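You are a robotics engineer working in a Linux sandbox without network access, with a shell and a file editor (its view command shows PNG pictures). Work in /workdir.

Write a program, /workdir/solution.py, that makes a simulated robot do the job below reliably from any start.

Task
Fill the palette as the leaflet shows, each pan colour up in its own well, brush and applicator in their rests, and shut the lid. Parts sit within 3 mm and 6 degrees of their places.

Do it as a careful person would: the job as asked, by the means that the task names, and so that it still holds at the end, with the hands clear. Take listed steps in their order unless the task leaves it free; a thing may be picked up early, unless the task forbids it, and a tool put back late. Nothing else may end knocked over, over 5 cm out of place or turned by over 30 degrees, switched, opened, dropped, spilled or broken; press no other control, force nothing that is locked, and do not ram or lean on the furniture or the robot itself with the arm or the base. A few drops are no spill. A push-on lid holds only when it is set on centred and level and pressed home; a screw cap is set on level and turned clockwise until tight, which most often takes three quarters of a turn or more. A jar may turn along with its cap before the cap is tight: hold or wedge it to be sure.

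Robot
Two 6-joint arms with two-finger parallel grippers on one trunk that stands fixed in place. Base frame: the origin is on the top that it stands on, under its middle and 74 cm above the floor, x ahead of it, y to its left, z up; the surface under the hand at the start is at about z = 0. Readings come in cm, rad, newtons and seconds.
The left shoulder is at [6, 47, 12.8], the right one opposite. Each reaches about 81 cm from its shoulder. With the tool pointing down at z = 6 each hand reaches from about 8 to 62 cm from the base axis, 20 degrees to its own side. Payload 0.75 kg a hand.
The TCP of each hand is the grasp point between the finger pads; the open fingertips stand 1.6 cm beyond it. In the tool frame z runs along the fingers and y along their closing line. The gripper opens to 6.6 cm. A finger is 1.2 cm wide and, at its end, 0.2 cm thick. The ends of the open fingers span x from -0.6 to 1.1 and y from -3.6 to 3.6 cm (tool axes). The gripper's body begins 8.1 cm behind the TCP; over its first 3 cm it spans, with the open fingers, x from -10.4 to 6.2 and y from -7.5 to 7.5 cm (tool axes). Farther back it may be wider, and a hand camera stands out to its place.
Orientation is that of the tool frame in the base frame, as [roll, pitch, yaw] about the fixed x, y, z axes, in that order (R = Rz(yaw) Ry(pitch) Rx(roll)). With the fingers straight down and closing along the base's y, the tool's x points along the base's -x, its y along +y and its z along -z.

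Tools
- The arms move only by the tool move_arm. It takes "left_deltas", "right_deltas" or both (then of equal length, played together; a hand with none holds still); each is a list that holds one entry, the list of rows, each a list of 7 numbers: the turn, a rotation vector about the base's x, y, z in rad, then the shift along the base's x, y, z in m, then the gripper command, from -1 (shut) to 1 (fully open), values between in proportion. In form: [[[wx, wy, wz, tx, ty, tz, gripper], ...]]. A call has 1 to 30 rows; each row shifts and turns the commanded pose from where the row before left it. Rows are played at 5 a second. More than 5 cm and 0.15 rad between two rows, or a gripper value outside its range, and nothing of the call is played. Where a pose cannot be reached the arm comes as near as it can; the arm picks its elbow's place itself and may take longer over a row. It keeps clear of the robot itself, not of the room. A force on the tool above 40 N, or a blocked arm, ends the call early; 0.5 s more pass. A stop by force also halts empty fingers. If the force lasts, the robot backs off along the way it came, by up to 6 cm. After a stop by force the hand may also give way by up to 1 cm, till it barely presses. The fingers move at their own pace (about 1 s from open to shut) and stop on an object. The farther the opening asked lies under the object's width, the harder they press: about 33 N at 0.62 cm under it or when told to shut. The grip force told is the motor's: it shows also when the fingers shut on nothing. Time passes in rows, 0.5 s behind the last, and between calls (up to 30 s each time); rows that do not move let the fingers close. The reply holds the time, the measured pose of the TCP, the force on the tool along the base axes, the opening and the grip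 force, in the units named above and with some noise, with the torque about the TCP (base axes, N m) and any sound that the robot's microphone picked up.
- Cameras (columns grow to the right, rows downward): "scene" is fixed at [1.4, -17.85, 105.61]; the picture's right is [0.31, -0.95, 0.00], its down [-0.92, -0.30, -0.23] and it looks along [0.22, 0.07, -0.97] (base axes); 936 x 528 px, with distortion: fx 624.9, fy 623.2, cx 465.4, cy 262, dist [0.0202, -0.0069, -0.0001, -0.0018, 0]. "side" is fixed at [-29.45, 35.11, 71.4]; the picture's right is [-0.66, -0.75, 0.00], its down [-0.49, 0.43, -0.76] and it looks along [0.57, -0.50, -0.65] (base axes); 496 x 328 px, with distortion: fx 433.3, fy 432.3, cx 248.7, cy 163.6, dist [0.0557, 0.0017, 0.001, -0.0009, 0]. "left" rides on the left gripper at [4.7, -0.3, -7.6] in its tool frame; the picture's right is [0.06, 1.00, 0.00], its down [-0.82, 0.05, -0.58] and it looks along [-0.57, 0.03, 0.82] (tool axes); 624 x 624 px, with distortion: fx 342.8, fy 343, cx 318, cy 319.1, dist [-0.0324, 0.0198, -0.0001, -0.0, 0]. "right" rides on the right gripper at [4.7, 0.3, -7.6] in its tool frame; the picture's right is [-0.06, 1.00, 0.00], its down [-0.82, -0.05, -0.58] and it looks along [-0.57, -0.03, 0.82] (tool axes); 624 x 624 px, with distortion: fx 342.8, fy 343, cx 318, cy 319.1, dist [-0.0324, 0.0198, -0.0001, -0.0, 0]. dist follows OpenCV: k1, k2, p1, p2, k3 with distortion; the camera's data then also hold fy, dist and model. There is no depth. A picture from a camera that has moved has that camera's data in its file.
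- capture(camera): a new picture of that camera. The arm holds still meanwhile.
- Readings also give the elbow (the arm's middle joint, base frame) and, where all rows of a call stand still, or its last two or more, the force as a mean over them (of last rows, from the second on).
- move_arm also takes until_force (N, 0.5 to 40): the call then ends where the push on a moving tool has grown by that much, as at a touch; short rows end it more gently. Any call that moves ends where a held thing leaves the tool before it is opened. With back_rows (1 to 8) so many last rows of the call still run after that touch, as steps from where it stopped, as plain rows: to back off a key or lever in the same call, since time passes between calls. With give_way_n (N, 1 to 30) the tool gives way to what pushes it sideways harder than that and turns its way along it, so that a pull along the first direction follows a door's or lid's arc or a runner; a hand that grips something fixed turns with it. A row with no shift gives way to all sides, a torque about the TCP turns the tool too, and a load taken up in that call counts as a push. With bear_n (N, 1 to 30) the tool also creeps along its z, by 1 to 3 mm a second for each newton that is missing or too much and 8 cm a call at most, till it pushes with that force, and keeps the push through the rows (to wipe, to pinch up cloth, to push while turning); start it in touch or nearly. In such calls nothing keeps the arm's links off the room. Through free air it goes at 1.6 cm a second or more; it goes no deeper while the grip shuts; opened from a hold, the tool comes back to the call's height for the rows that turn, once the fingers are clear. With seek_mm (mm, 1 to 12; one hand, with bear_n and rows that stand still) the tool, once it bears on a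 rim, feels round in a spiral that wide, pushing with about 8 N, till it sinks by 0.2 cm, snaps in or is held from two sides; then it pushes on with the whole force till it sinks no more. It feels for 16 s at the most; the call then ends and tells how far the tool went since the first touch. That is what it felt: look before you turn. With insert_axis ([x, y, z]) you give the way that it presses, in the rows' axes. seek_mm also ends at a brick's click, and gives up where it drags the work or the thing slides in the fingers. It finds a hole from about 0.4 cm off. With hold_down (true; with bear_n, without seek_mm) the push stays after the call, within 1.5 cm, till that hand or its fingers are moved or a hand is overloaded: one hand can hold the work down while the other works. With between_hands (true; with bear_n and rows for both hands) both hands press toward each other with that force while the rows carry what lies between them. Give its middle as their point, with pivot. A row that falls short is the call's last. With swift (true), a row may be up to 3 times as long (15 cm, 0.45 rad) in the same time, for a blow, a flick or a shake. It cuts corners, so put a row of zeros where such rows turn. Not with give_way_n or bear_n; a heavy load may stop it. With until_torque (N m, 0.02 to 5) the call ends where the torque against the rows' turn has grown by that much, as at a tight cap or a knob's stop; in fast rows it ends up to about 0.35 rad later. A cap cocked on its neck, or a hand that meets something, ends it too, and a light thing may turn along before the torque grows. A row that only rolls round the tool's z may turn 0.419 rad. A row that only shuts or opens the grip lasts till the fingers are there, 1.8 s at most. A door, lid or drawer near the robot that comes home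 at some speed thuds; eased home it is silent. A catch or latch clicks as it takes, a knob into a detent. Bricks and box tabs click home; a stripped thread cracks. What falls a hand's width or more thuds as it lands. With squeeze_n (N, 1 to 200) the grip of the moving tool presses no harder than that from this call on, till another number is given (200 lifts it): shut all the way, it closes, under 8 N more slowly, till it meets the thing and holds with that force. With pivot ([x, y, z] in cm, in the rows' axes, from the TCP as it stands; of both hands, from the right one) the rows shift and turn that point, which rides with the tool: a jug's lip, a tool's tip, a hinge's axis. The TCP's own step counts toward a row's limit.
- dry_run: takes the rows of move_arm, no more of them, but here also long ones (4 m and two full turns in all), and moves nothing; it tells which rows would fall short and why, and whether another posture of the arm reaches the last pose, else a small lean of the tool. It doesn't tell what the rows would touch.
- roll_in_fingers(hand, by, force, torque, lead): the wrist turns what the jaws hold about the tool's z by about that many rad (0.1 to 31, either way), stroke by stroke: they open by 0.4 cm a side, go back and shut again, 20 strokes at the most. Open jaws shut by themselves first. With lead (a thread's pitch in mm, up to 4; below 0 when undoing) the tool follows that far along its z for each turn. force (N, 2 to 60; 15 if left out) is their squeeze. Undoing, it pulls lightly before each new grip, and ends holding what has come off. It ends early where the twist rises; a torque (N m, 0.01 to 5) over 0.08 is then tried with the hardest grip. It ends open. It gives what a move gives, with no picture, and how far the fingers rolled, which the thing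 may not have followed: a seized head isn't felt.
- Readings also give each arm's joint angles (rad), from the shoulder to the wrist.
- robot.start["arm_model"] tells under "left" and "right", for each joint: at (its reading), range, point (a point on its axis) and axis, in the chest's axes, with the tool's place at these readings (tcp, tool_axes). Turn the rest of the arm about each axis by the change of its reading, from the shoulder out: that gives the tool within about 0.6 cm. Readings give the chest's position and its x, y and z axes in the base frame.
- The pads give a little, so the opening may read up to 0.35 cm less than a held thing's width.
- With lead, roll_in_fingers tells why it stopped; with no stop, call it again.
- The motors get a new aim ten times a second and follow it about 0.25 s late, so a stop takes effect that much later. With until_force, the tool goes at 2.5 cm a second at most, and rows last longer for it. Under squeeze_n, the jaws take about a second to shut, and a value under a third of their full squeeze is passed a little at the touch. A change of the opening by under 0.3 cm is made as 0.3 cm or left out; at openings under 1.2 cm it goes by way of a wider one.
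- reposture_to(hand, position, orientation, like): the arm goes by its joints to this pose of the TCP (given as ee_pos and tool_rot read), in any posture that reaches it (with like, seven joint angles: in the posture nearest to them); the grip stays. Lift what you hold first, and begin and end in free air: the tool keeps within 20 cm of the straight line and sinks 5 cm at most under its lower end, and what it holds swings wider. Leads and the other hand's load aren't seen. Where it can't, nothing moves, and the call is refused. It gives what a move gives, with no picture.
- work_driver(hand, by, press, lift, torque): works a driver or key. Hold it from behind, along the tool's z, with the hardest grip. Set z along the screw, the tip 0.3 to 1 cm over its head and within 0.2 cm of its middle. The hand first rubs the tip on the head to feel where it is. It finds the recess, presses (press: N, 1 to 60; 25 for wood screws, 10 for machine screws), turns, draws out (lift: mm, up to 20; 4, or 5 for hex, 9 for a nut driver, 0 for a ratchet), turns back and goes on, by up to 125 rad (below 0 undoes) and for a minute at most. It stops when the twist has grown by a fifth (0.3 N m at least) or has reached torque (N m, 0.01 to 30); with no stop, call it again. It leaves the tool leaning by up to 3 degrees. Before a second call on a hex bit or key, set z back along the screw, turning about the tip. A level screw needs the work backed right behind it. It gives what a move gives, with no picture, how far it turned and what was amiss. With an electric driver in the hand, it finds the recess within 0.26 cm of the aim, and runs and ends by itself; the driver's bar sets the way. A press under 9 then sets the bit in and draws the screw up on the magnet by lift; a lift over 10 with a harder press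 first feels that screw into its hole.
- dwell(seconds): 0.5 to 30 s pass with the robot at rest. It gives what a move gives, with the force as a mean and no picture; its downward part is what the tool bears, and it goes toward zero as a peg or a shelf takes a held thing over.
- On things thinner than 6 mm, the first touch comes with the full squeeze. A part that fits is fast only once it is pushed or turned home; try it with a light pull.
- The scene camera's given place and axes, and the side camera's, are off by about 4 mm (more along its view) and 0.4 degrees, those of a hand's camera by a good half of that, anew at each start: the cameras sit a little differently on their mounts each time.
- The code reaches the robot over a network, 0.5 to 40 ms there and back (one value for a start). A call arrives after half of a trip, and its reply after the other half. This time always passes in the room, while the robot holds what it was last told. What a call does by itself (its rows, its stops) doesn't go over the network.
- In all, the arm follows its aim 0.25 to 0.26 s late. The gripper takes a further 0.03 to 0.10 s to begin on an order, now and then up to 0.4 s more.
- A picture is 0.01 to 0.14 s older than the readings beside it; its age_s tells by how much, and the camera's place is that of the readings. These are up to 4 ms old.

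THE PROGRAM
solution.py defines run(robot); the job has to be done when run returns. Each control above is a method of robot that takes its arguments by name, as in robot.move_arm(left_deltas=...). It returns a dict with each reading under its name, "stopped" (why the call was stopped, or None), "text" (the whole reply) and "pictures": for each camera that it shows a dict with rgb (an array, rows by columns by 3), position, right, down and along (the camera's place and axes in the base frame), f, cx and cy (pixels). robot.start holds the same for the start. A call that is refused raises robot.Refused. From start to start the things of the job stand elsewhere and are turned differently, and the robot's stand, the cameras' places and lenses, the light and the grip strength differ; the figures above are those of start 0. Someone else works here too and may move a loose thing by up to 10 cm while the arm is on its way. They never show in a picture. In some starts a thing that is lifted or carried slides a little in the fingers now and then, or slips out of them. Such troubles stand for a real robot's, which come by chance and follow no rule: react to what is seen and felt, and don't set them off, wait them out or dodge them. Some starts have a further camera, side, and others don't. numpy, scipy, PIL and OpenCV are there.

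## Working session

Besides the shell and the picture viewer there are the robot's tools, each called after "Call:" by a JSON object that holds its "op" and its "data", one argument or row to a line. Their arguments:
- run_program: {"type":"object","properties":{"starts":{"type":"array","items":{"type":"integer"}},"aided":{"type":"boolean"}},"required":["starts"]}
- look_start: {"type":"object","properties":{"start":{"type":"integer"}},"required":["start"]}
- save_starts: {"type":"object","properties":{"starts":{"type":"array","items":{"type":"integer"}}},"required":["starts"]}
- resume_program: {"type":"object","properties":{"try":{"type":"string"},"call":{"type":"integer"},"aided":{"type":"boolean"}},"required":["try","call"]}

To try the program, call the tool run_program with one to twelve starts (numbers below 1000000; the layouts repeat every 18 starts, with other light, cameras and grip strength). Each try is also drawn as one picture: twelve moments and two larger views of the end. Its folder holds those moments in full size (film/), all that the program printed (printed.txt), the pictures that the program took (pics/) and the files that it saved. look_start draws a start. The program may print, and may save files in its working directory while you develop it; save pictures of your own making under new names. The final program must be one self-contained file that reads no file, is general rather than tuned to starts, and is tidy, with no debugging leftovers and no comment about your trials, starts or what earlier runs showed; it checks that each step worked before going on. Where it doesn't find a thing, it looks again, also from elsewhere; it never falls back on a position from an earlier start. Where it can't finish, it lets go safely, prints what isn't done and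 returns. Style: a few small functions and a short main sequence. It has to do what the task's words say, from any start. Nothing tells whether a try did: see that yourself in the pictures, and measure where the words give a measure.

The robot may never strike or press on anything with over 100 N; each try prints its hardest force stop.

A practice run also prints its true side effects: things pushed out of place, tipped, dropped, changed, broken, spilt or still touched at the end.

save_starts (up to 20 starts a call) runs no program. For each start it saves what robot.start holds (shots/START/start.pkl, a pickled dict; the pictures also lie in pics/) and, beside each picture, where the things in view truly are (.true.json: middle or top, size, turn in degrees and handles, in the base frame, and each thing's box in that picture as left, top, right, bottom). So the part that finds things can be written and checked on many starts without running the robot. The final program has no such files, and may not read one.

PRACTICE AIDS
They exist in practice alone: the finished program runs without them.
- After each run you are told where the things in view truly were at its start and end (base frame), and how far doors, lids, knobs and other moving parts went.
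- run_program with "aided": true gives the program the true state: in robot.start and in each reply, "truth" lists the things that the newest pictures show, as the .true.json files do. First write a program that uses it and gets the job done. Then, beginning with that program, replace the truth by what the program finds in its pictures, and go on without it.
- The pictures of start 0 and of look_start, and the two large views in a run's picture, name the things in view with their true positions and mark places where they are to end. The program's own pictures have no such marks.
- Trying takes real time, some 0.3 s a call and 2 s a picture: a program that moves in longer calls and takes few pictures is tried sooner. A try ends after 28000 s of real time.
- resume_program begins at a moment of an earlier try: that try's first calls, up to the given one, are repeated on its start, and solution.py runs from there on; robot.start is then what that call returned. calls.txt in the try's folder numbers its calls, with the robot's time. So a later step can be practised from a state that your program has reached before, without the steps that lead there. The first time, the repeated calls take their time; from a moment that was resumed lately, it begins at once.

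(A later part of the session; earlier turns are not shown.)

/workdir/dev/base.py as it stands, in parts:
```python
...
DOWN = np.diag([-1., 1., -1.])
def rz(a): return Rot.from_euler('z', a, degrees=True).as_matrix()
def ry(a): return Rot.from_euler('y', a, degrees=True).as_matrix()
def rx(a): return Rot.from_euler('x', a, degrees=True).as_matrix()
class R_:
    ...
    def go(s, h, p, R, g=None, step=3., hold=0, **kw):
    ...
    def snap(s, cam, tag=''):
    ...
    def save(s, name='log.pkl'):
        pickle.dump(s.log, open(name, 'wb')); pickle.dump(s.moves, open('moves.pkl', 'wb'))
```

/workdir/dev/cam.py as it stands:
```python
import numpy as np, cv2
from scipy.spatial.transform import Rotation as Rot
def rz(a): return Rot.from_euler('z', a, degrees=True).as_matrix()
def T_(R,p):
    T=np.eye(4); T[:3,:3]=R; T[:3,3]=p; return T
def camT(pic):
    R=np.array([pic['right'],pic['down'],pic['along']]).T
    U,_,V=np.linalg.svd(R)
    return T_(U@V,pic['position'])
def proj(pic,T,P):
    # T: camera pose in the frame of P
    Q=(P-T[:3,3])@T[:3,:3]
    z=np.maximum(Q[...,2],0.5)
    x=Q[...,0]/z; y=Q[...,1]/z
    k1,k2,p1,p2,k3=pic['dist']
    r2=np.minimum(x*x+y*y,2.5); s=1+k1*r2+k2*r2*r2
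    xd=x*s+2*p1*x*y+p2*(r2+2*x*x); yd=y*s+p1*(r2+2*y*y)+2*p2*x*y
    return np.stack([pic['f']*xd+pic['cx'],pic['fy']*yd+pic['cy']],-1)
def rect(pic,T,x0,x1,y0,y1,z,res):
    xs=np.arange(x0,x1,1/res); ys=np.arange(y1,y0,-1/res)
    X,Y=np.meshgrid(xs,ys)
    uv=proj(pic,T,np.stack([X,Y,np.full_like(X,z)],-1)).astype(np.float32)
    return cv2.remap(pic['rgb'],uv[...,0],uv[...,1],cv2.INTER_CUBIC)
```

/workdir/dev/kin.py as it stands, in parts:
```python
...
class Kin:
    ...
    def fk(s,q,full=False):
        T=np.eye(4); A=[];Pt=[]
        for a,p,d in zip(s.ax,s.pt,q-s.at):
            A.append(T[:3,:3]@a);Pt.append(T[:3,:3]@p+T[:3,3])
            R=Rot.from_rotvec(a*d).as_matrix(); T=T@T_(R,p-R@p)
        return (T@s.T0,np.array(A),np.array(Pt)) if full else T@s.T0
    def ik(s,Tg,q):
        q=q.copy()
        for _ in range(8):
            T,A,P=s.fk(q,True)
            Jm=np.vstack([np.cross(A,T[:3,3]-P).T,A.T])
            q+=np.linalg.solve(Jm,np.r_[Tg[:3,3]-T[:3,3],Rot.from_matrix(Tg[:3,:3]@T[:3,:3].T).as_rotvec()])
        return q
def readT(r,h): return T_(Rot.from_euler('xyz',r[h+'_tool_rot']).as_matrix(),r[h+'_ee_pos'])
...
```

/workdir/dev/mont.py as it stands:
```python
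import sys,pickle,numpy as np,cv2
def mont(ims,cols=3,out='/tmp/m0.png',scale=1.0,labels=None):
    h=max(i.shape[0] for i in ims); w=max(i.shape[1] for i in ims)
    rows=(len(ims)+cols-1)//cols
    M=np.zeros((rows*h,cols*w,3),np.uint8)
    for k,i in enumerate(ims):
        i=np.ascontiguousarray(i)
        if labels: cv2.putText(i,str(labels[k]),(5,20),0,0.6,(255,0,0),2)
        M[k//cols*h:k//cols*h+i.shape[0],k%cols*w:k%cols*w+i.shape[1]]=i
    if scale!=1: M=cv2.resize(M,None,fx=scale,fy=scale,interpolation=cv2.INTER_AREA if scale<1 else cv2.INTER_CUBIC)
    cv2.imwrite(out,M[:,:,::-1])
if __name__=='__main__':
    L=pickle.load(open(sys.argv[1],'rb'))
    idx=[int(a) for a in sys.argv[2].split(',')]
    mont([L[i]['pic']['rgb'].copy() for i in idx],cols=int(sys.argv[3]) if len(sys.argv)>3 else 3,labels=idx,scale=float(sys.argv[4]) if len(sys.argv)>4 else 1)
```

```bash
cd /workdir; grep -A12 REPOST runs/004_start1/printed.txt | head -24 | cut -c1-200; cd dev; python3 -c "
from mont import *
L=pickle.load(open('../runs/004_start1/log.pkl','rb'))
mont([L[i]['pic']['rgb'] for i in (0,1,2,13)],2,'/tmp/m0.png')
mont([L[i]['pic']['rgb'][:420] for i in (4,6,7,8,9,12)],3,'/tmp/m1.png')
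"; cat > lag.py <<'EOF'
from kin import *
import sys
M=pickle.load(open(sys.argv[1],'rb')); st=pickle.load(open('../shots/1/start.pkl','rb')); K=Kin(st,'right')
np.set_printoptions(precision=1,suppress=True,linewidth=200,sign=' ',floatmode='fixed')
pq=None
f=lambda v:' '.join('%6.1f'%x for x in v)
for k,(h,p,R,g,hold,r) in enumerate(M):
    if h!='right': continue
    q=np.array(r['right_joint angles'])[J]; qc=K.ik(T_(R,p),q); qm=K.ik(readT(r,h),q)
    if pq is not None and int(sys.argv[2])<=k<int(sys.argv[3]): print('%3d'%k,'g%.1f h%d'%(g,hold),'dcmd',f(1000*(qc-pq)),'| lag',f(1000*(qc-qm)),'|',np.round(q[1:3],1))
    pq=qc
EOF
python3 lag.py ../runs/004_start1/moves.pkl 9 53
```

```text
REPOSTURE [30, -12, 25] 7, -1.5, 1.1]
left_wrist_torque: [0.03, -0.03, 0.04]
left_finger_gap: 6.6
left_finger_force: 0.0
left_joint angles: [0.281, -0.4, 0.0, 1.765, 0.021, 1.777, 0.286]
left_elbow: [0.09, 48.68, 42.79]
right_ee_pos: [29.88, -12.22, 24.37]
right_tool_rot: [-3.124, -0.009, -3.134]
right_wrist_force: [-2.5, -4.2, -1.7]
right_wrist_torque: [-0.05, 0.02, 0.06]
right_finger_gap: 6.6
right_finger_force: 0.1
right_joint angles: [0.97, 0.237, 0.0, 1.208, -0.002, 1.717, 0.962]
--
REPOSTURE [30, -12, 24]  [ 0.05  0.04 -0.57] 23.2 1.2574388980865479
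right cmd [ 30.92 -10.76  12.  ] err [ 0.03  0.01 -0.25] rot [-0.49  0.11  0.21] F [0.2, 0.4, 3.6] gap 6.6 None t 24.7 real 1.5 []
right cmd [ 30.92 -10.76   9.  ] err [-0.13 -0.17 -0.25] rot [-0.38  0.11  0.09] F [1.0, 0.8, 2.4] gap 6.6 None t 25.9 real 1.0 []
right cmd [ 30.92 -10.76   8.  ] err [-0.07 -0.12 -0.34] rot [-0.38  0.11  0.09] F [1.3, 0.6, 2.4] gap 6.6 None t 27.2 real 1.1 []
right cmd [ 30.92 -10.76   7.7 ] err [-0.09 -0.16 -0.41] rot [-0.38  0.11  0.09] F [0.4, 0.1, 1.2] gap 6.6 None t 27.9 real 0.7 []
right cmd [ 30.92 -10.76   7.7 ] err [-0.1  -0.17 -0.46] rot [-0.49  0.23  0.09] F [-0.2, 0.0, 1.4] gap 6.6 None t 29.1 real 1.3 []
right cmd [ 30.92 -10.76   7.7 ] err [-0.09 -0.16 -0.49] rot [-0.49  0.11  0.09] F [0.7, 0.9, 1.4] gap 3.29 None t 30.2 real 0.9 []
right cmd [ 30.92 -10.76   7.5 ] err [-0.09 -0.15 -0.35] rot [-0.38  0.11  0.09] F [0.4, 0.4, 2.2] gap 3.29 None t 31.0 real 0.7 []
right cmd [15.41 -4.24 12.  ] err [-0.07 -0.19 -1.3 ] rot [-1.75  0.58 -0.14] F [0.7, 6.6, -0.4] gap 3.29 None t 32.7 real 1.6 []
right cmd [15.41 -4.24  9.  ] err [-0.01 -0.23 -0.28] rot [-0.49  0.25 -0.17] F [0.4, -0.2, 2.4] gap 3.29 None t 33.9 real 1.0 []
  9 g1.0 h0 dcmd   -1.4   79.8  319.8    0.0 -399.6   -1.7 | lag   -1.1   -8.3    4.0    3.3   -3.9    1.6 | [ 0.3  1.5]
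 10 g1.0 h0 dcmd   -0.0   29.5   59.3    0.0  -88.8   -0.1 | lag   -1.3   -0.2   -8.5    2.2    2.2   -0.5 | [ 0.3  1.6]
 11 g1.0 h0 dcmd   -0.0   11.6   17.4    0.0  -29.0   -0.0 | lag   -0.8   -3.9   -6.0    2.2    3.4   -0.1 | [ 0.4  1.6]
 12 g1.0 h0 dcmd   -0.0    3.7    5.0    0.0   -8.6   -0.0 | lag   -0.7   -3.5   -9.2    2.3    6.2    0.1 | [ 0.4  1.6]
 13 g1.0 h2 dcmd    0.0    0.0    0.0    0.0    0.0    0.0 | lag   -0.5   -5.4   -8.0    1.7    4.1    0.5 | [ 0.4  1.6]
 14 g0.0 h0 dcmd   -0.0   -0.0   -0.0   -0.0    0.0   -0.0 | lag   -1.2   -5.6   -8.9    3.5    6.2   -0.9 | [ 0.4  1.6]
 15 g0.0 h0 dcmd   -0.0    2.5    3.3    0.0   -5.7   -0.0 | lag   -0.8   -3.1   -7.7    2.3    4.3   -0.1 | [ 0.4  1.6]
 16 g0.0 h0 dcmd  513.9 -176.8  146.2 -331.5 -150.8  134.6 | lag    1.8  -26.0   -4.0   -8.5   -0.5    2.7 | [ 0.2  1.7]
 17 g0.0 h0 dcmd    0.0   38.2   53.9  -20.1  -86.8   36.8 | lag    1.6   -1.9   -5.6   -4.4   -1.2    1.1 | [ 0.2  1.8]
 18 g0.0 h0 dcmd    0.0   14.6   15.8   -7.8  -28.5   13.1 | lag    1.6   -4.5   -4.9   -4.0   -1.9   -0.6 | [ 0.2  1.8]
 19 g0.0 h0 dcmd    0.0    4.5    4.5   -2.5   -8.5    4.0 | lag    2.0   -2.8   -8.7   -2.7    3.8   -1.6 | [ 0.2  1.8]
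 20 g0.0 h2 dcmd    0.0    0.0    0.0    0.0    0.0    0.0 | lag    1.9   -4.4   -7.1   -4.0    1.0   -0.8 | [ 0.2  1.8]
 21 g0.2 h0 dcmd   -0.0   -0.0    0.0    0.0    0.0   -0.0 | lag    0.7   -6.3   -9.7    3.3    4.4   -8.6 | [ 0.2  1.8]
 22 g0.2 h0 dcmd    0.0    3.1    3.0   -1.7   -5.6    2.7 | lag    0.9   -6.3   -5.6    3.1   -1.3   -7.3 | [ 0.3  1.8]
 23 g0.2 h0 dcmd -436.0  215.6 -538.9  363.2  496.8 -636.8 | lag   -9.4   -5.5  -19.2    5.3    3.1  -14.2 | [ 0.5  1.3]
 24 g0.2 h0 dcmd   -0.0   23.0   64.4    0.0  -87.4   -0.0 | lag   -9.3   -8.8    2.8    4.0   -4.5   -8.3 | [ 0.5  1.3]
 25 g0.2 h0 dcmd   -0.0    9.5   18.7    0.0  -28.2   -0.0 | lag   -7.1   -6.3   -5.1    4.1    1.0   -6.2 | [ 0.5  1.4]
 26 g0.2 h0 dcmd   -0.0    3.0    5.3    0.0   -8.4   -0.0 | lag   -5.5   -8.5   -2.8    2.3    1.9   -4.2 | [ 0.5  1.4]
 27 g0.2 h2 dcmd    0.0    0.0   -0.0   -0.0    0.0   -0.0 | lag   -6.1   -9.2   -2.6    4.1    1.5   -5.3 | [ 0.5  1.4]
 28 g0.0 h0 dcmd   -0.0   -0.0    0.0   -0.0   -0.0   -0.0 | lag   -6.5  -10.1   -2.6    4.1    2.3   -5.7 | [ 0.5  1.4]
 29 g0.0 h0 dcmd   -0.0    2.1    3.5    0.0   -5.6   -0.0 | lag   -6.4   -9.3   -0.5    4.2    1.6   -5.7 | [ 0.5  1.4]
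 30 g0.0 h0 dcmd -123.1  190.2 -482.1   -0.1  291.9 -122.9 | lag   -5.8    5.3  -40.9    2.2   14.0   -5.7 | [ 0.7  0.9]
 31 g0.0 h0 dcmd   -0.0    7.8   86.2    0.0  -94.0   -0.0 | lag   -5.8   -5.8   -5.6    3.2   -2.9   -6.1 | [ 0.7  1.0]
 32 g0.0 h0 dcmd   -0.0    5.3   24.0    0.0  -29.3   -0.0 | lag   -5.3   -7.8   -2.4    3.2   -4.2   -5.7 | [ 0.7  1.0]
 33 g0.0 h0 dcmd   -0.0    1.8    6.8    0.0   -8.6   -0.0 | lag   -5.5   -8.7   -2.6    3.2   -3.2   -5.9 | [ 0.7  1.0]
 34 g0.0 h2 dcmd    0.0    0.0    0.0    0.0    0.0    0.0 | lag   -5.2   -8.1   -4.5    3.2   -1.7   -5.6 | [ 0.7  1.0]
 35 g0.2 h0 dcmd    0.0    0.0    0.0   -0.0   -0.0    0.0 | lag   -4.8  -10.5   -2.4    2.4   -3.4   -5.1 | [ 0.7  1.0]
 36 g0.2 h0 dcmd   -0.0    1.3    4.4    0.0   -5.7   -0.0 | lag   -4.3  -11.2   -0.1    2.4   -5.0   -4.7 | [ 0.7  1.0]
 37 g0.2 h0 dcmd   60.2 -371.6  511.9 -363.6 -145.3 1211.2 | lag    5.8  -30.1   -7.5   -4.2    7.5    4.4 | [ 0.4  1.5]
 38 g0.2 h0 dcmd    0.0   32.4   55.2  -10.8  -81.7   33.3 | lag    5.5   -3.9   -9.2   -4.2    3.5    4.2 | [ 0.4  1.6]
 39 g0.2 h0 dcmd    0.0   12.5   16.0   -4.2  -26.6   11.3 | lag    3.8   -2.6   -7.5   -2.6    0.4    1.2 | [ 0.4  1.6]
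 40 g0.2 h0 dcmd    0.0    3.9    4.6   -1.3   -7.9    3.4 | lag    4.0   -0.9   -9.1   -2.6    0.4    1.4 | [ 0.4  1.6]
 41 g0.2 h2 dcmd    0.0   -0.0    0.0    0.0    0.0    0.0 | lag    3.9   -0.9  -10.2   -2.4    1.4    0.9 | [ 0.4  1.6]
 42 g0.0 h0 dcmd   -0.0    0.0   -0.0    0.0    0.0   -0.0 | lag    3.5   -5.8  -10.4   -2.6   -4.0   -1.2 | [ 0.4  1.6]
 43 g0.0 h0 dcmd    0.0    2.7    3.0   -0.9   -5.3    2.3 | lag    2.8   -5.5   -7.6   -3.1   -7.1   -0.6 | [ 0.4  1.6]
 44 g0.0 h0 dcmd  287.9  -24.1 -162.5  381.3  182.2 -390.0 | lag   -4.8  -10.0  -20.3    4.1    5.9  -18.3 | [ 0.4  1.5]
 45 g0.0 h0 dcmd   -0.0   27.6   60.5    0.0  -88.1   -0.1 | lag   -4.1  -10.3    6.9    1.8   -9.2  -11.2 | [ 0.4  1.5]
 46 g0.0 h0 dcmd   -0.0   11.0   17.7    0.0  -28.7   -0.0 | lag   -4.3  -10.2    4.0    1.8   -6.4  -11.5 | [ 0.4  1.5]
 47 g0.0 h0 dcmd   -0.0    3.5    5.1    0.0   -8.5   -0.0 | lag   -4.9  -10.4    2.2    3.2   -2.0  -12.6 | [ 0.4  1.5]
 48 g0.0 h2 dcmd    0.0    0.0   -0.0    0.0    0.0    0.0 | lag   -3.9  -10.5    1.3    1.2   -1.5  -10.9 | [ 0.4  1.5]
 49 g0.2 h0 dcmd   -0.0   -0.0    0.0   -0.0    0.0   -0.0 | lag   -4.1  -12.8    1.0   -0.2   -1.5   -4.6 | [ 0.4  1.5]
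 50 g0.2 h0 dcmd   -0.0    2.3    3.3    0.0   -5.7   -0.0 | lag   -3.9   -9.9    1.4    1.2   -2.2   -4.9 | [ 0.4  1.5]
 51 g0.2 h0 dcmd -109.2 -170.7  102.9   -0.0   67.9 -109.2 | lag   -3.7  -37.0   14.0    1.3   -5.4   -6.6 | [ 0.3  1.6]
 52 g0.2 h0 dcmd   -0.0   32.6   58.2    0.0  -90.8   -0.1 | lag   -3.8   -9.8    4.2    1.5   -5.3   -5.9 | [ 0.3  1.7]
```

View /tmp/m0.png

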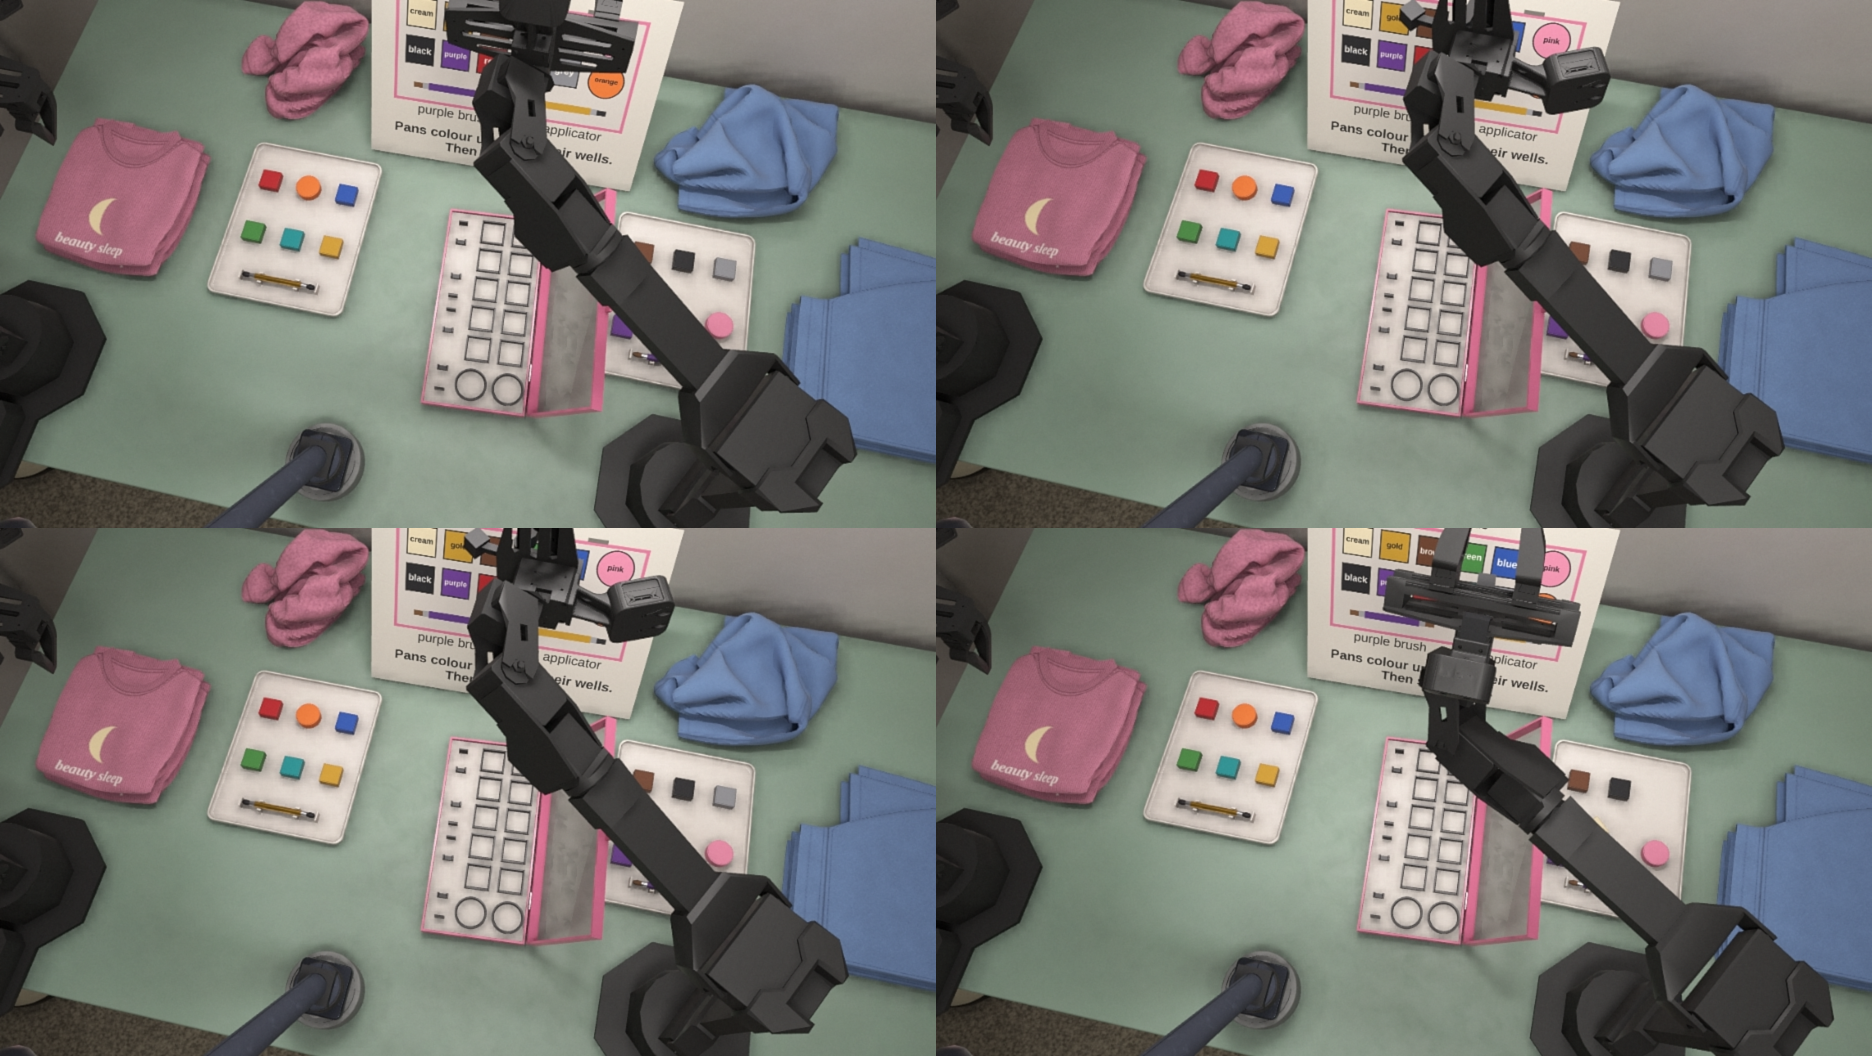

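View /tmp/m1.png

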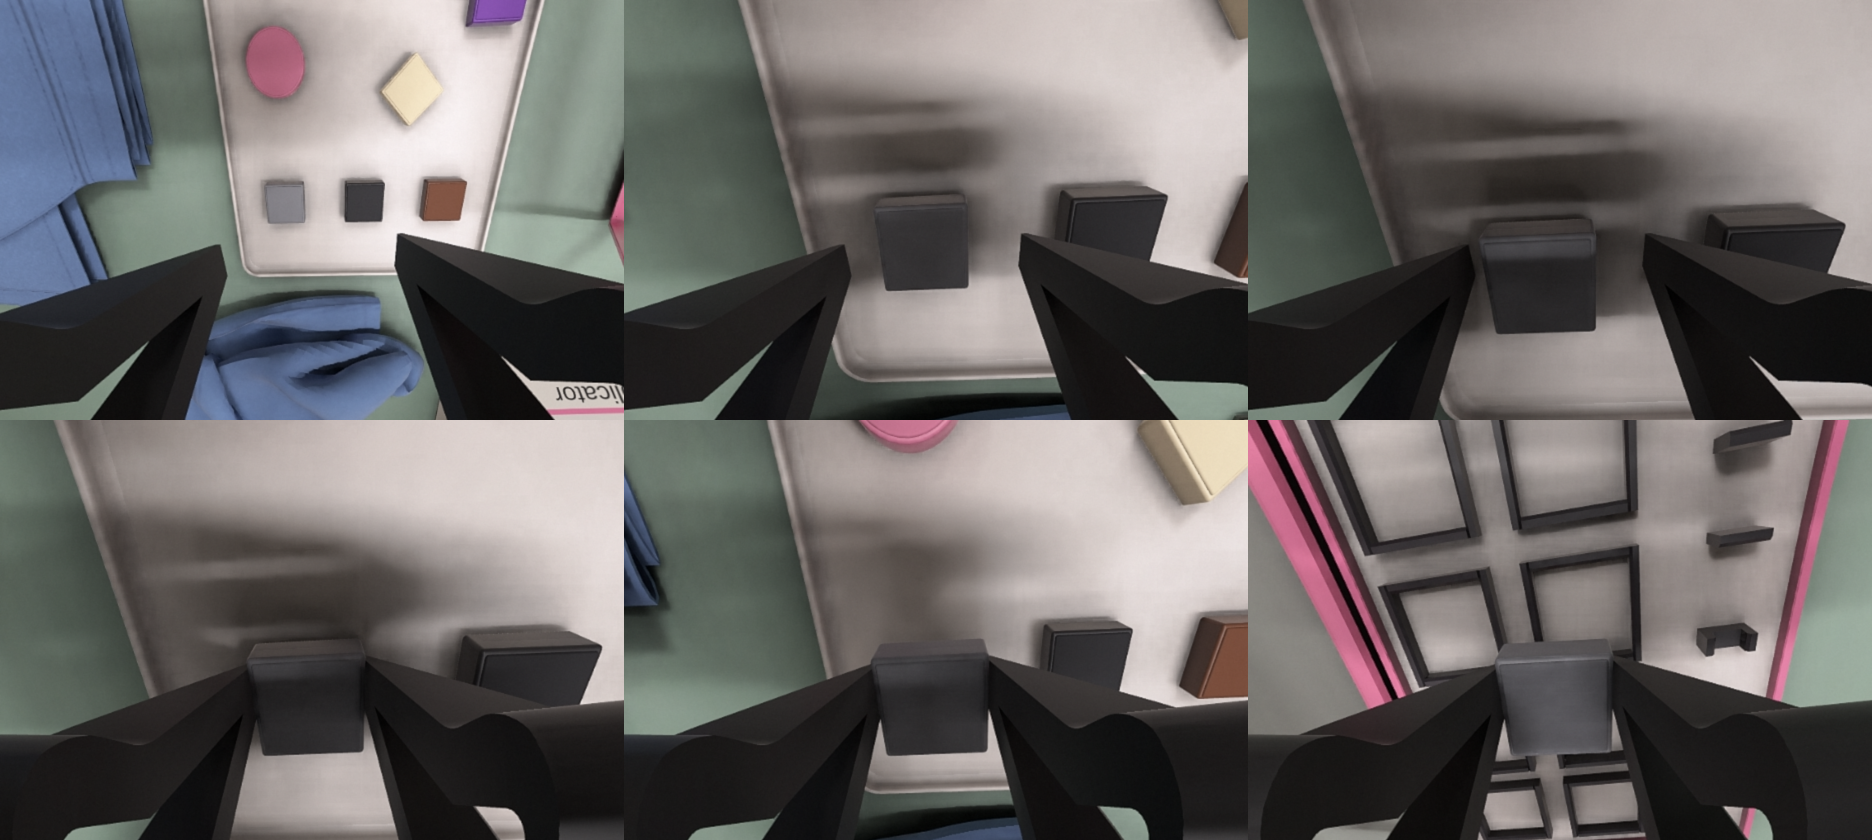

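```bash
cd /workdir/dev; cat > lag.py <<'EOF'
from kin import *
import sys
import matplotlib
EOF
python3 -c "import matplotlib" ; cat > lag.py <<'EOF'
from kin import *
import sys
M=pickle.load(open(sys.argv[1],'rb')); st=pickle.load(open('../shots/1/start.pkl','rb')); K=Kin(st,'right')
pq=None
f=lambda v:' '.join('%5.1f'%x for x in v)
for k,(h,p,R,g,hold,r) in enumerate(M):
    if h!='right': continue
    q=np.array(r['right_joint angles'])[J]; qc=K.ik(T_(R,p),q); qm=K.ik(readT(r,h),q)
    T,A,P=K.fk(qm,True); Jm=np.vstack([np.cross(A,T[:3,3]-P).T/100,A.T]); tau=-Jm.T@np.r_[r['right_wrist_force'],r['right_wrist_torque']]
    if pq is not None and int(sys.argv[2])<=k<int(sys.argv[3]): print('%3d'%k,'g%.1f h%d'%(g,hold),'dq',' '.join('%4d'%x for x in 1000*(qm-pq)),'| lag',f(1000*(qc-qm)),'| tau',f(tau*[1,1,1,10,10,10]))
    pq=qm
EOF
python3 lag.py ../runs/004_start1/moves.pkl 44 108 | awk 'NR%7==1||NR%7==2||NR%7==4||NR%7==5||NR%7==6||NR%7==0' | head -48
```

```text
 44 g0.0 h0 dq  295  -19 -149  374  169 -372 | lag  -4.8 -10.0 -20.3   4.1   5.9 -18.3 | tau  -0.1  -0.5  -1.8  -0.4 -10.5  -0.7
 45 g0.0 h0 dq    0   27   33    2  -72   -7 | lag  -4.1 -10.3   6.9   1.8  -9.2 -11.2 | tau   0.3   0.9   0.8   1.1   1.0  -0.3
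 47 g0.0 h0 dq    0    3    6   -1  -12    1 | lag  -4.9 -10.4   2.2   3.2  -2.0 -12.6 | tau   0.1   0.6   0.4   0.6   0.1  -0.2
 48 g0.0 h2 dq    0    0    0    2    0   -1 | lag  -3.9 -10.5   1.3   1.2  -1.5 -10.9 | tau  -0.4   0.8   0.3  -1.9  -1.5  -0.7
 49 g0.2 h0 dq    0    2    0    1    0   -6 | lag  -4.1 -12.8   1.0  -0.2  -1.5  -4.6 | tau   0.2   0.7   0.6   0.2   0.5  -0.1
 50 g0.2 h0 dq    0    0    2   -1   -4    0 | lag  -3.9  -9.9   1.4   1.2  -2.2  -4.9 | tau  -0.2   1.2   1.1  -0.8   2.5   0.3
 51 g0.2 h0 dq -109 -143   90    0   71 -107 | lag  -3.7 -37.0  14.0   1.3  -5.4  -6.6 | tau  -0.2   0.2   1.9  -2.0  13.3  -1.1
 52 g0.2 h0 dq    0    5   67    0  -90    0 | lag  -3.8  -9.8   4.2   1.5  -5.3  -5.9 | tau  -0.2   0.9   0.8  -1.4   0.9  -0.2
 54 g0.2 h0 dq    0    1    7    0  -10    0 | lag  -3.9  -7.0  -2.6   1.7   0.9  -6.2 | tau  -0.0   0.8   0.5  -0.4  -0.7  -0.3
 55 g0.2 h2 dq    0    0    1    0   -1    0 | lag  -4.1  -7.0  -3.7   1.7   2.0  -6.3 | tau  -0.2   0.9   0.5  -1.8  -1.2  -0.9
 56 g0.0 h0 dq   -1    1    2    0   -5   -1 | lag  -2.8  -8.2  -6.7   0.8   8.0  -4.7 | tau  -0.1   0.8   1.0  -1.1   3.0  -0.3
 57 g0.0 h0 dq    0    1    0    0    0    0 | lag  -3.1  -7.0  -3.0   1.7   1.3  -5.4 | tau  -0.3   0.8   0.2  -1.6  -2.8  -0.3
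 58 g0.0 h0 dq  118    1 -130    2  149 -396 | lag  -0.1 -19.0 -16.8  -0.6   7.1 -10.7 | tau   0.4  -0.9  -1.5   1.5  -5.6  -0.9
 59 g0.0 h0 dq    0   17   51    1  -90   -6 | lag   0.1  -5.9  -9.2  -1.7   8.3  -4.3 | tau   0.0   0.8   0.9  -0.1   2.7  -0.4
 61 g0.0 h0 dq    0    2    1    0   -4   -1 | lag   0.1  -7.4   0.2  -0.2   1.8  -1.8 | tau   0.0   0.9   0.9  -0.2   1.6  -0.8
 62 g0.0 h2 dq    0    1    0    0   -1    0 | lag   0.8  -9.3   0.3  -0.9   2.9  -0.8 | tau   0.3   0.8   0.7   1.2   0.9  -0.8
 63 g0.2 h0 dq    0    2    0    3    0    0 | lag   1.1 -11.5   0.5  -3.9   2.1  -1.4 | tau  -0.1   0.5   0.1  -0.6  -0.7  -0.6
 64 g0.2 h0 dq    1    2    0    0   -1    1 | lag   0.1 -11.8   3.1  -3.1  -2.4  -2.7 | tau   0.1   0.6   0.2   0.0  -1.2  -0.3
 65 g0.2 h0 dq -140  -63   20 -348  -46  500 | lag  -9.6 -27.2 -16.5  -6.3  -5.7   6.0 | tau  -0.3  -1.6  -0.9  -3.1   0.5   0.5
 66 g0.2 h0 dq   -1    9   43  -18  -88   34 | lag  -7.8  -0.4  -6.1  -4.7  -1.6   7.7 | tau  -0.2   0.6   0.5   0.2   0.6   0.2
 68 g0.2 h0 dq    0    6    1   -1   -8    2 | lag  -7.6  -5.3  -5.0  -3.7   1.4   4.6 | tau  -0.4   1.4   1.3   0.6   2.7  -0.0
 69 g0.2 h2 dq    0    0    1    0   -1    0 | lag  -7.4  -5.2  -6.2  -3.5   2.6   4.3 | tau  -0.4   1.5   1.1   0.2   1.5   0.1
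 70 g0.0 h0 dq    0    1   -1    0    1    0 | lag  -7.5  -6.4  -5.1  -2.9   0.7   3.8 | tau  -0.2   1.0   0.9   1.1   1.2   0.2
 71 g0.0 h0 dq    0    0    3    0   -4    0 | lag  -7.4  -2.8  -5.4  -4.3  -0.4   5.6 | tau  -0.2   1.0   0.9   1.2   1.0   0.6
 72 g0.0 h0 dq -247  371 -792  371  555   90 | lag  -6.3 -15.0  -7.0   4.0  -2.3   2.6 | tau   0.2  -1.1  -2.6   1.2 -19.7   0.3
 73 g0.0 h0 dq    0    3   85    5  -97    1 | lag  -6.0  -8.6 -10.3  -1.5   2.8   1.2 | tau  -0.3   1.1   1.0  -1.2   3.8   0.4
 75 g0.0 h0 dq    0    1    3    0   -7    0 | lag  -6.1  -4.0 -10.8   0.7   4.2   0.8 | tau  -0.3   0.9   0.9  -1.9   2.9   0.4
 76 g0.0 h2 dq    0    1   -1    0    1    0 | lag  -6.1  -5.6  -9.2   1.0   2.3   0.7 | tau  -0.3   0.9   0.8  -1.2   2.2   0.4
 77 g0.2 h0 dq    0    1    4    1   -2   -1 | lag  -5.1  -7.5 -13.2  -0.5   4.9   2.0 | tau  -0.1   0.2  -0.6   0.4  -6.7   0.6
 78 g0.2 h0 dq    1    1   -2    0   -2    1 | lag  -6.2  -7.3  -6.8   0.0   1.4   0.8 | tau   0.1   0.9   0.7   1.0   1.6   0.5
 79 g0.2 h0 dq   61 -272  345    0  -52   68 | lag   7.1 -39.1   7.8  -0.9  -2.5   7.4 | tau   0.1   0.3   2.3   1.3  16.7   0.6
 80 g0.2 h0 dq    0   -1   74    0  -91    2 | lag   7.1 -10.4  -6.1  -0.6   0.8   5.3 | tau   0.1   0.9   1.2   1.5   4.6   1.1
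 82 g0.2 h0 dq    0    4    2    0   -5    0 | lag   4.6  -8.2  -0.2  -1.1  -2.3   3.0 | tau  -0.3   0.7   0.7  -0.1   2.1   1.2
 83 g0.2 h2 dq    0    0    1    0   -1    0 | lag   4.2  -8.1  -1.3  -1.1  -1.3   2.6 | tau   0.1   0.8   0.9   1.4   2.7   0.9
 84 g0.0 h0 dq    0    0    2    0   -2    0 | lag   4.1  -8.0  -3.7  -1.1   1.0   2.5 | tau  -0.2   1.0   1.1   0.4   2.9   1.1
 85 g0.0 h0 dq    0    0    4    0   -6    0 | lag   4.2  -5.8  -4.4  -1.3   1.5   2.7 | tau   0.5   0.9   0.7   3.1   0.7   0.9
 86 g0.0 h0 dq    7   20 -167   -3  157 -500 | lag   1.6  -6.6 -25.5   2.3  12.5 -14.4 | tau   0.1  -0.8  -2.4   0.1 -14.9  -0.8
 87 g0.0 h0 dq    0   23   43    0  -79   -3 | lag   1.5  -6.3  -5.1   2.1   4.9 -10.6 | tau  -0.2   1.3   1.0  -1.1   1.4  -0.3
 89 g0.0 h0 dq    0    3    5    0   -9    0 | lag   0.9  -8.0  -1.8   2.1   3.1 -10.3 | tau   0.2   0.9   0.6   1.2  -0.2  -0.4
 90 g0.0 h2 dq    0    0    1    0   -1    0 | lag   0.9  -7.8  -3.1   2.1   4.3 -10.3 | tau  -0.1   0.7   0.7  -0.5   1.3  -0.5
 91 g0.2 h0 dq    0    3   -1    5    8   -5 | lag   1.5 -11.6  -1.8  -3.0  -3.8  -5.1 | tau   0.0   0.4  -0.8   0.1  -7.3  -0.6
 92 g0.2 h0 dq    0    0    2    0   -5    0 | lag   0.9 -10.0  -0.9  -2.4  -3.5  -5.8 | tau  -0.1   0.5  -0.0  -0.3  -2.7  -0.5
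 93 g0.2 h0 dq  286  -70   42 -344  -37  383 | lag  -0.2 -30.2 -10.6 -10.9  -0.5   1.8 | tau  -0.1  -0.6   0.6   0.0   7.4   0.4
 94 g0.2 h0 dq    0    7   46  -21  -79   30 | lag   0.6  -7.6  -0.9  -2.2  -2.3   4.0 | tau   0.0   1.1   0.9   1.7   1.8   0.6
 96 g0.2 h0 dq    0    6    0    0   -3    1 | lag   0.8 -13.0   2.7  -3.5  -4.5   2.3 | tau  -0.4   0.8   0.5   0.1   0.2   0.6
 97 g0.2 h2 dq    0    1   -1    0    2    0 | lag   0.3 -14.5   4.1  -3.1  -6.5   1.7 | tau  -0.1   0.4  -0.0  -0.1  -2.5   0.5
 98 g0.0 h0 dq    0    0    0    0    0    0 | lag   0.5 -14.5   3.4  -3.0  -5.8   1.7 | tau   0.0   0.5  -0.0   0.3  -2.3   0.1
 99 g0.0 h0 dq    0    3    0    0   -1    3 | lag  -0.1 -15.9   7.1  -3.1  -9.8   0.0 | tau   0.1   0.9   0.5   1.1  -1.0   0.6Traceback (most recent call last):
  File "<string>", line 1, in <module>
    import matplotlib
ModuleNotFoundError: No module named 'matplotlib'
```

```bash
cd /workdir; cat dev/base.py > solution.py; cat >> solution.py <<'EOF'
def run(robot):
    r = R_(robot)
    r.go('left', [28, 10, 22], DOWN)
    r.go('left', [28, 40, 28], DOWN)
    r.go('right', [28, -12, 25], DOWN)
    p = np.array([28, -12, 8.]); er = np.array([22, 35, 0.]); er /= np.linalg.norm(er); et = np.cross([0, 0, 1], er)
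    r.go('right', p, DOWN)
    for k in range(5): r.go('right', p, DOWN, hold=4 * (k > 2))
    for d, n in ((er * .1, 10), (er * -.1, 12), (et * .1, 8), (et * -.1, 12), ([0, 0, -.1], 12), ([0, 0, .1], 14), ([0, 0, -.3], 10)):
        for k in range(n):
            p = p + d; r.go('right', p, DOWN)
    r.go('right', [28, -12, 25], DOWN)
    H = ry(-90) @ DOWN
    r.go('right', [30, -30, 40], DOWN)
    r.go('right', [22, -22, 60], rz(45) @ H); r.snap('scene')
    r.go('right', [22, -22, 60], rz(45) @ rx(90) @ H); r.snap('scene')
    r.go('right', [22, -22, 60], rz(45) @ H)
    r.go('right', [33, -30, 35], DOWN, g=.5)
    for yaw in (0, 10):
        r.go('right', [36, -15, 28], rz(yaw) @ ry(-40) @ DOWN); r.snap('right')
    r.go('right', [36, -15, 34], rz(180 - 45) @ DOWN); r.snap('right')
    r.go('right', [33, -30, 30], DOWN)
    r.go('right', [31, -50, 22], DOWN)
    Rg = rz(-2.5) @ DOWN
    r.go('right', [31, -50.9, 6], Rg); r.snap('right')
    r.go('right', [31, -50.9, 2.9], Rg, step=1.); r.snap('right')
    r.go('right', [31, -50.9, 2.9], Rg, g=-1., squeeze_n=15); r.snap('right')
    r.go('right', [31, -50, 24], Rg); r.snap('right')
    r.go('right', [30, -30, 35], Rg)
    r.go('right', [22, -22, 64], rz(45) @ ry(-130) @ DOWN); r.snap('scene')
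    r.go('right', [30, -30, 35], Rg)
    r.go('right', [31, -50, 24], Rg)
    r.go('right', [31, -50.9, 3.1], Rg)
    r.go('right', [31, -50.9, 3.1], Rg, g=.5)
    r.go('right', [31, -50, 22], Rg)
    r.go('right', [24, -44.5, 22], rz(-90) @ DOWN, g=-.2); r.snap('right')
    r.go('right', [24, -44.5, 8], rz(-90) @ DOWN); r.snap('right')
    r.go('right', [24, -44.5, 4.5], rz(-90) @ DOWN); r.snap('right')
    r.go('right', [24, -44.5, 24], rz(-90) @ DOWN, g=-1.)
    # lid
    P = np.array([26.4, -16.6, 0]); ey = rz(-175) @ [0, 1, 0]; Rl = rz(5) @ DOWN
    r.go('right', P + 20 * ey + [0, 0, 22], Rl)
    r.go('right', P + 20 * ey + [0, 0, 13], Rl)
    for y, z in ((17, 13), (15, 13), (13, 13), (11, 13.5), (9, 14), (7, 14.5), (5, 14.5), (3, 14), (1, 13), (-1, 11), (-3, 8), (-4, 6.5), (-4, 5.5)):
        r.go('right', P + y * ey + [0, 0, z], Rl, step=1.)
        c = r.snap('scene')
        print([(t['name'], t.get('now'), t['centre']) for t in c['truth'] if 'palette' in t['name']] if isinstance(c['truth'], list) else c['truth'])
        if 'sound' in r.last['text'] or 'heard' in r.last['text']: print(r.last['text'][-300:])
    r.go('right', P - 4 * ey + [0, 0, 3.5], Rl, step=.3, until_force=12); print(r.last)
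    r.save()
EOF
```

```text
(no output)
```

Call:
{"op": "run_program", "data": {
  "starts": [1],
  "aided": true
}}

```text
start 1: the program ran to its end; ended at 156 s after 155 calls; force stops 0; side effects: pal lid is still touched; picture: runs/005_start1/film.png
truly, at the start (base frame, cm): cream colour palette middle [26.4, -16.6, 1.2], turned -175.0 degrees; square colour pan middle [32.7, -41.6, 1.1], turned -45.0 degrees; square colour pan middle [30.9, 8.4, 1.1], turned -90.0 degrees; square colour pan middle [40.0, -38.3, 1.1], turned -90.0 degrees; square colour pan middle [30.7, 20.8, 1.1], turned -90.0 degrees; square colour pan middle [39.9, 8.5, 1.1], turned -90.0 degrees; square colour pan middle [40.0, -44.5, 1.1], turned -90.0 degrees; square colour pan middle [27.8, -36.9, 1.1], turned -89.0 degrees; square colour pan middle [39.7, 20.9, 1.1], turned -90.0 degrees; square colour pan middle [30.8, 14.6, 1.1], turned -90.0 degrees; square colour pan middle [40.0, -50.7, 1.1], turned -90.0 degrees; round blusher pan middle [31.0, -50.7, 1.1], turned -90.0 degrees; round blusher pan middle [39.8, 14.7, 1.1], turned -90.0 degrees; lip brush middle [24.1, -44.5, 1.4], turned -90.0 degrees; sponge applicator middle [23.9, 14.6, 1.4], turned -90.0 degrees; palette lid middle [27.4, -28.8, 7.7], turned to 118.7 degrees (shut 0.0, open 120.0)
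truly, at the end (base frame, cm): cream colour palette middle [26.4, -16.6, 1.2], turned -175.0 degrees; square colour pan middle [32.7, -41.6, 1.1], turned -45.0 degrees; square colour pan middle [30.9, 8.4, 1.1], turned -90.0 degrees; square colour pan middle [40.0, -38.3, 1.1], turned -90.0 degrees; square colour pan middle [30.7, 20.8, 1.1], turned -90.0 degrees; square colour pan middle [39.9, 8.5, 1.1], turned -90.0 degrees; square colour pan middle [40.0, -44.5, 1.1], turned -90.0 degrees; square colour pan middle [27.8, -36.9, 1.1], turned -89.0 degrees; square colour pan middle [39.7, 20.9, 1.1], turned -90.0 degrees; square colour pan middle [30.8, 14.6, 1.1], turned -90.0 degrees; square colour pan middle [40.0, -50.7, 1.1], turned -90.0 degrees; round blusher pan middle [31.2, -50.9, 1.1], turned -90.0 degrees; round blusher pan middle [39.8, 14.7, 1.1], turned -90.0 degrees; lip brush middle [24.1, -44.5, 1.4], turned -90.0 degrees; sponge applicator middle [23.9, 14.6, 1.4], turned -90.0 degrees; palette lid middle [26.4, -16.5, 2.9], turned to -0.0 degrees (shut 0.0, open 120.0)
truly, parts that move: palette lid turns from 0 (shut) to 120 (open) degrees: 118.7 at the start, -0 to 118.7 on the way, -0 at the end
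, 0.0], [0.0, 1.0, 0.0], [0.0, 0.0, 1.0]], 'heard': 'thud', 'stopped in row 6 (right hand)': "the force on the tool changed by as much as was asked; the commanded pose now lies on the row's line, as far along as the tool got", 'truth': [{'name': 'cream colour palette', 'centre': [26.4, -16.6, 1.2], 'size': [30.4, 14.8, 2.3], 'yaw': -175.0, 'tilt': 0, 'foot_top_z': [0.0, 2.3]}, {'name': 'square colour pan', 'centre': [32.7, -41.6, 1.1], 'size': [3.0, 3.0, 1.4], 'yaw': -45.0, 'tilt': 0, 'foot_top_z': [0.4, 1.8]}, {'name': 'square colour pan', 'centre': [30.9, 8.4, 1.1], 'size': [3.0, 3.0, 1.4], 'yaw': -90.0, 'tilt': 0, 'foot_top_z': [0.4, 1.8]}, {'name': 'square colour pan', 'centre': [40.0, -38.3, 1.1], 'size': [3.0, 3.0, 1.4], 'yaw': -90.0, 'tilt': 0, 'foot_top_z': [0.4, 1.8]}, {'name': 'square colour pan', 'centre': [30.7, 20.8, 1.1], 'size': [3.0, 3.0, 1.4], 'yaw': -90.0, 'tilt': 0, 'foot_top_z': [0.4, 1.8]}, {'name': 'square colour pan', 'centre': [39.9, 8.5, 1.1], 'size': [3.0, 3.0, 1.4], 'yaw': -90.0, 'tilt': 0, 'foot_top_z': [0.4, 1.8]}, {'name': 'square colour pan', 'centre': [40.0, -44.5, 1.1], 'size': [3.0, 3.0, 1.4], 'yaw': -90.0, 'tilt': 0, 'foot_top_z': [0.4, 1.8]}, {'name': 'square colour pan', 'centre': [27.8, -36.9, 1.1], 'size': [3.0, 3.0, 1.4], 'yaw': -89.0, 'tilt': 0, 'foot_top_z': [0.4, 1.8]}, {'name': 'square colour pan', 'centre': [39.7, 20.9, 1.1], 'size': [3.0, 3.0, 1.4], 'yaw': -90.0, 'tilt': 0, 'foot_top_z': [0.4, 1.8]}, {'name': 'square colour pan', 'centre': [30.8, 14.6, 1.1], 'size': [3.0, 3.0, 1.4], 'yaw': -90.0, 'tilt': 0, 'foot_top_z': [0.4, 1.8]}, {'name': 'square colour pan', 'centre': [40.0, -50.7, 1.1], 'size': [3.0, 3.0, 1.4], 'yaw': -90.0, 'tilt': 0, 'foot_top_z': [0.4, 1.8]}, {'name': 'round blusher pan', 'centre': [31.2, -50.9, 1.1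], 'size': [3.8, 3.8, 1.4], 'yaw': -90.0, 'tilt': 0, 'foot_top_z': [0.4, 1.8]}, {'name': 'round blusher pan', 'centre': [39.8, 14.7, 1.1], 'size': [3.8, 3.8, 1.4], 'yaw': -90.0, 'tilt': 0, 'foot_top_z': [0.4, 1.8]}, {'name': 'lip brush', 'centre': [24.1, -44.5, 1.4], 'size': [11.2, 0.9, 0.9], 'yaw': -90.0, 'tilt': 9, 'foot_top_z': [0.9, 2.0]}, {'name': 'sponge applicator', 'centre': [23.9, 14.6, 1.4], 'size': [11.2, 0.9, 0.9], 'yaw': -90.0, 'tilt': 9, 'foot_top_z': [0.9, 2.0]}, {'name': 'palette lid', 'centre': [26.4, -16.5, 2.9], 'handles': [[25.7, -8.7, 2.8]], 'moves': 'turns', 'axis': [1.0, 0.08, 0.0], 'pivot': [27.0, -24.1, 1.6], 'now': -0.0, 'shut_open': [0.0, 120.0]}], 'pictures': {}}
```

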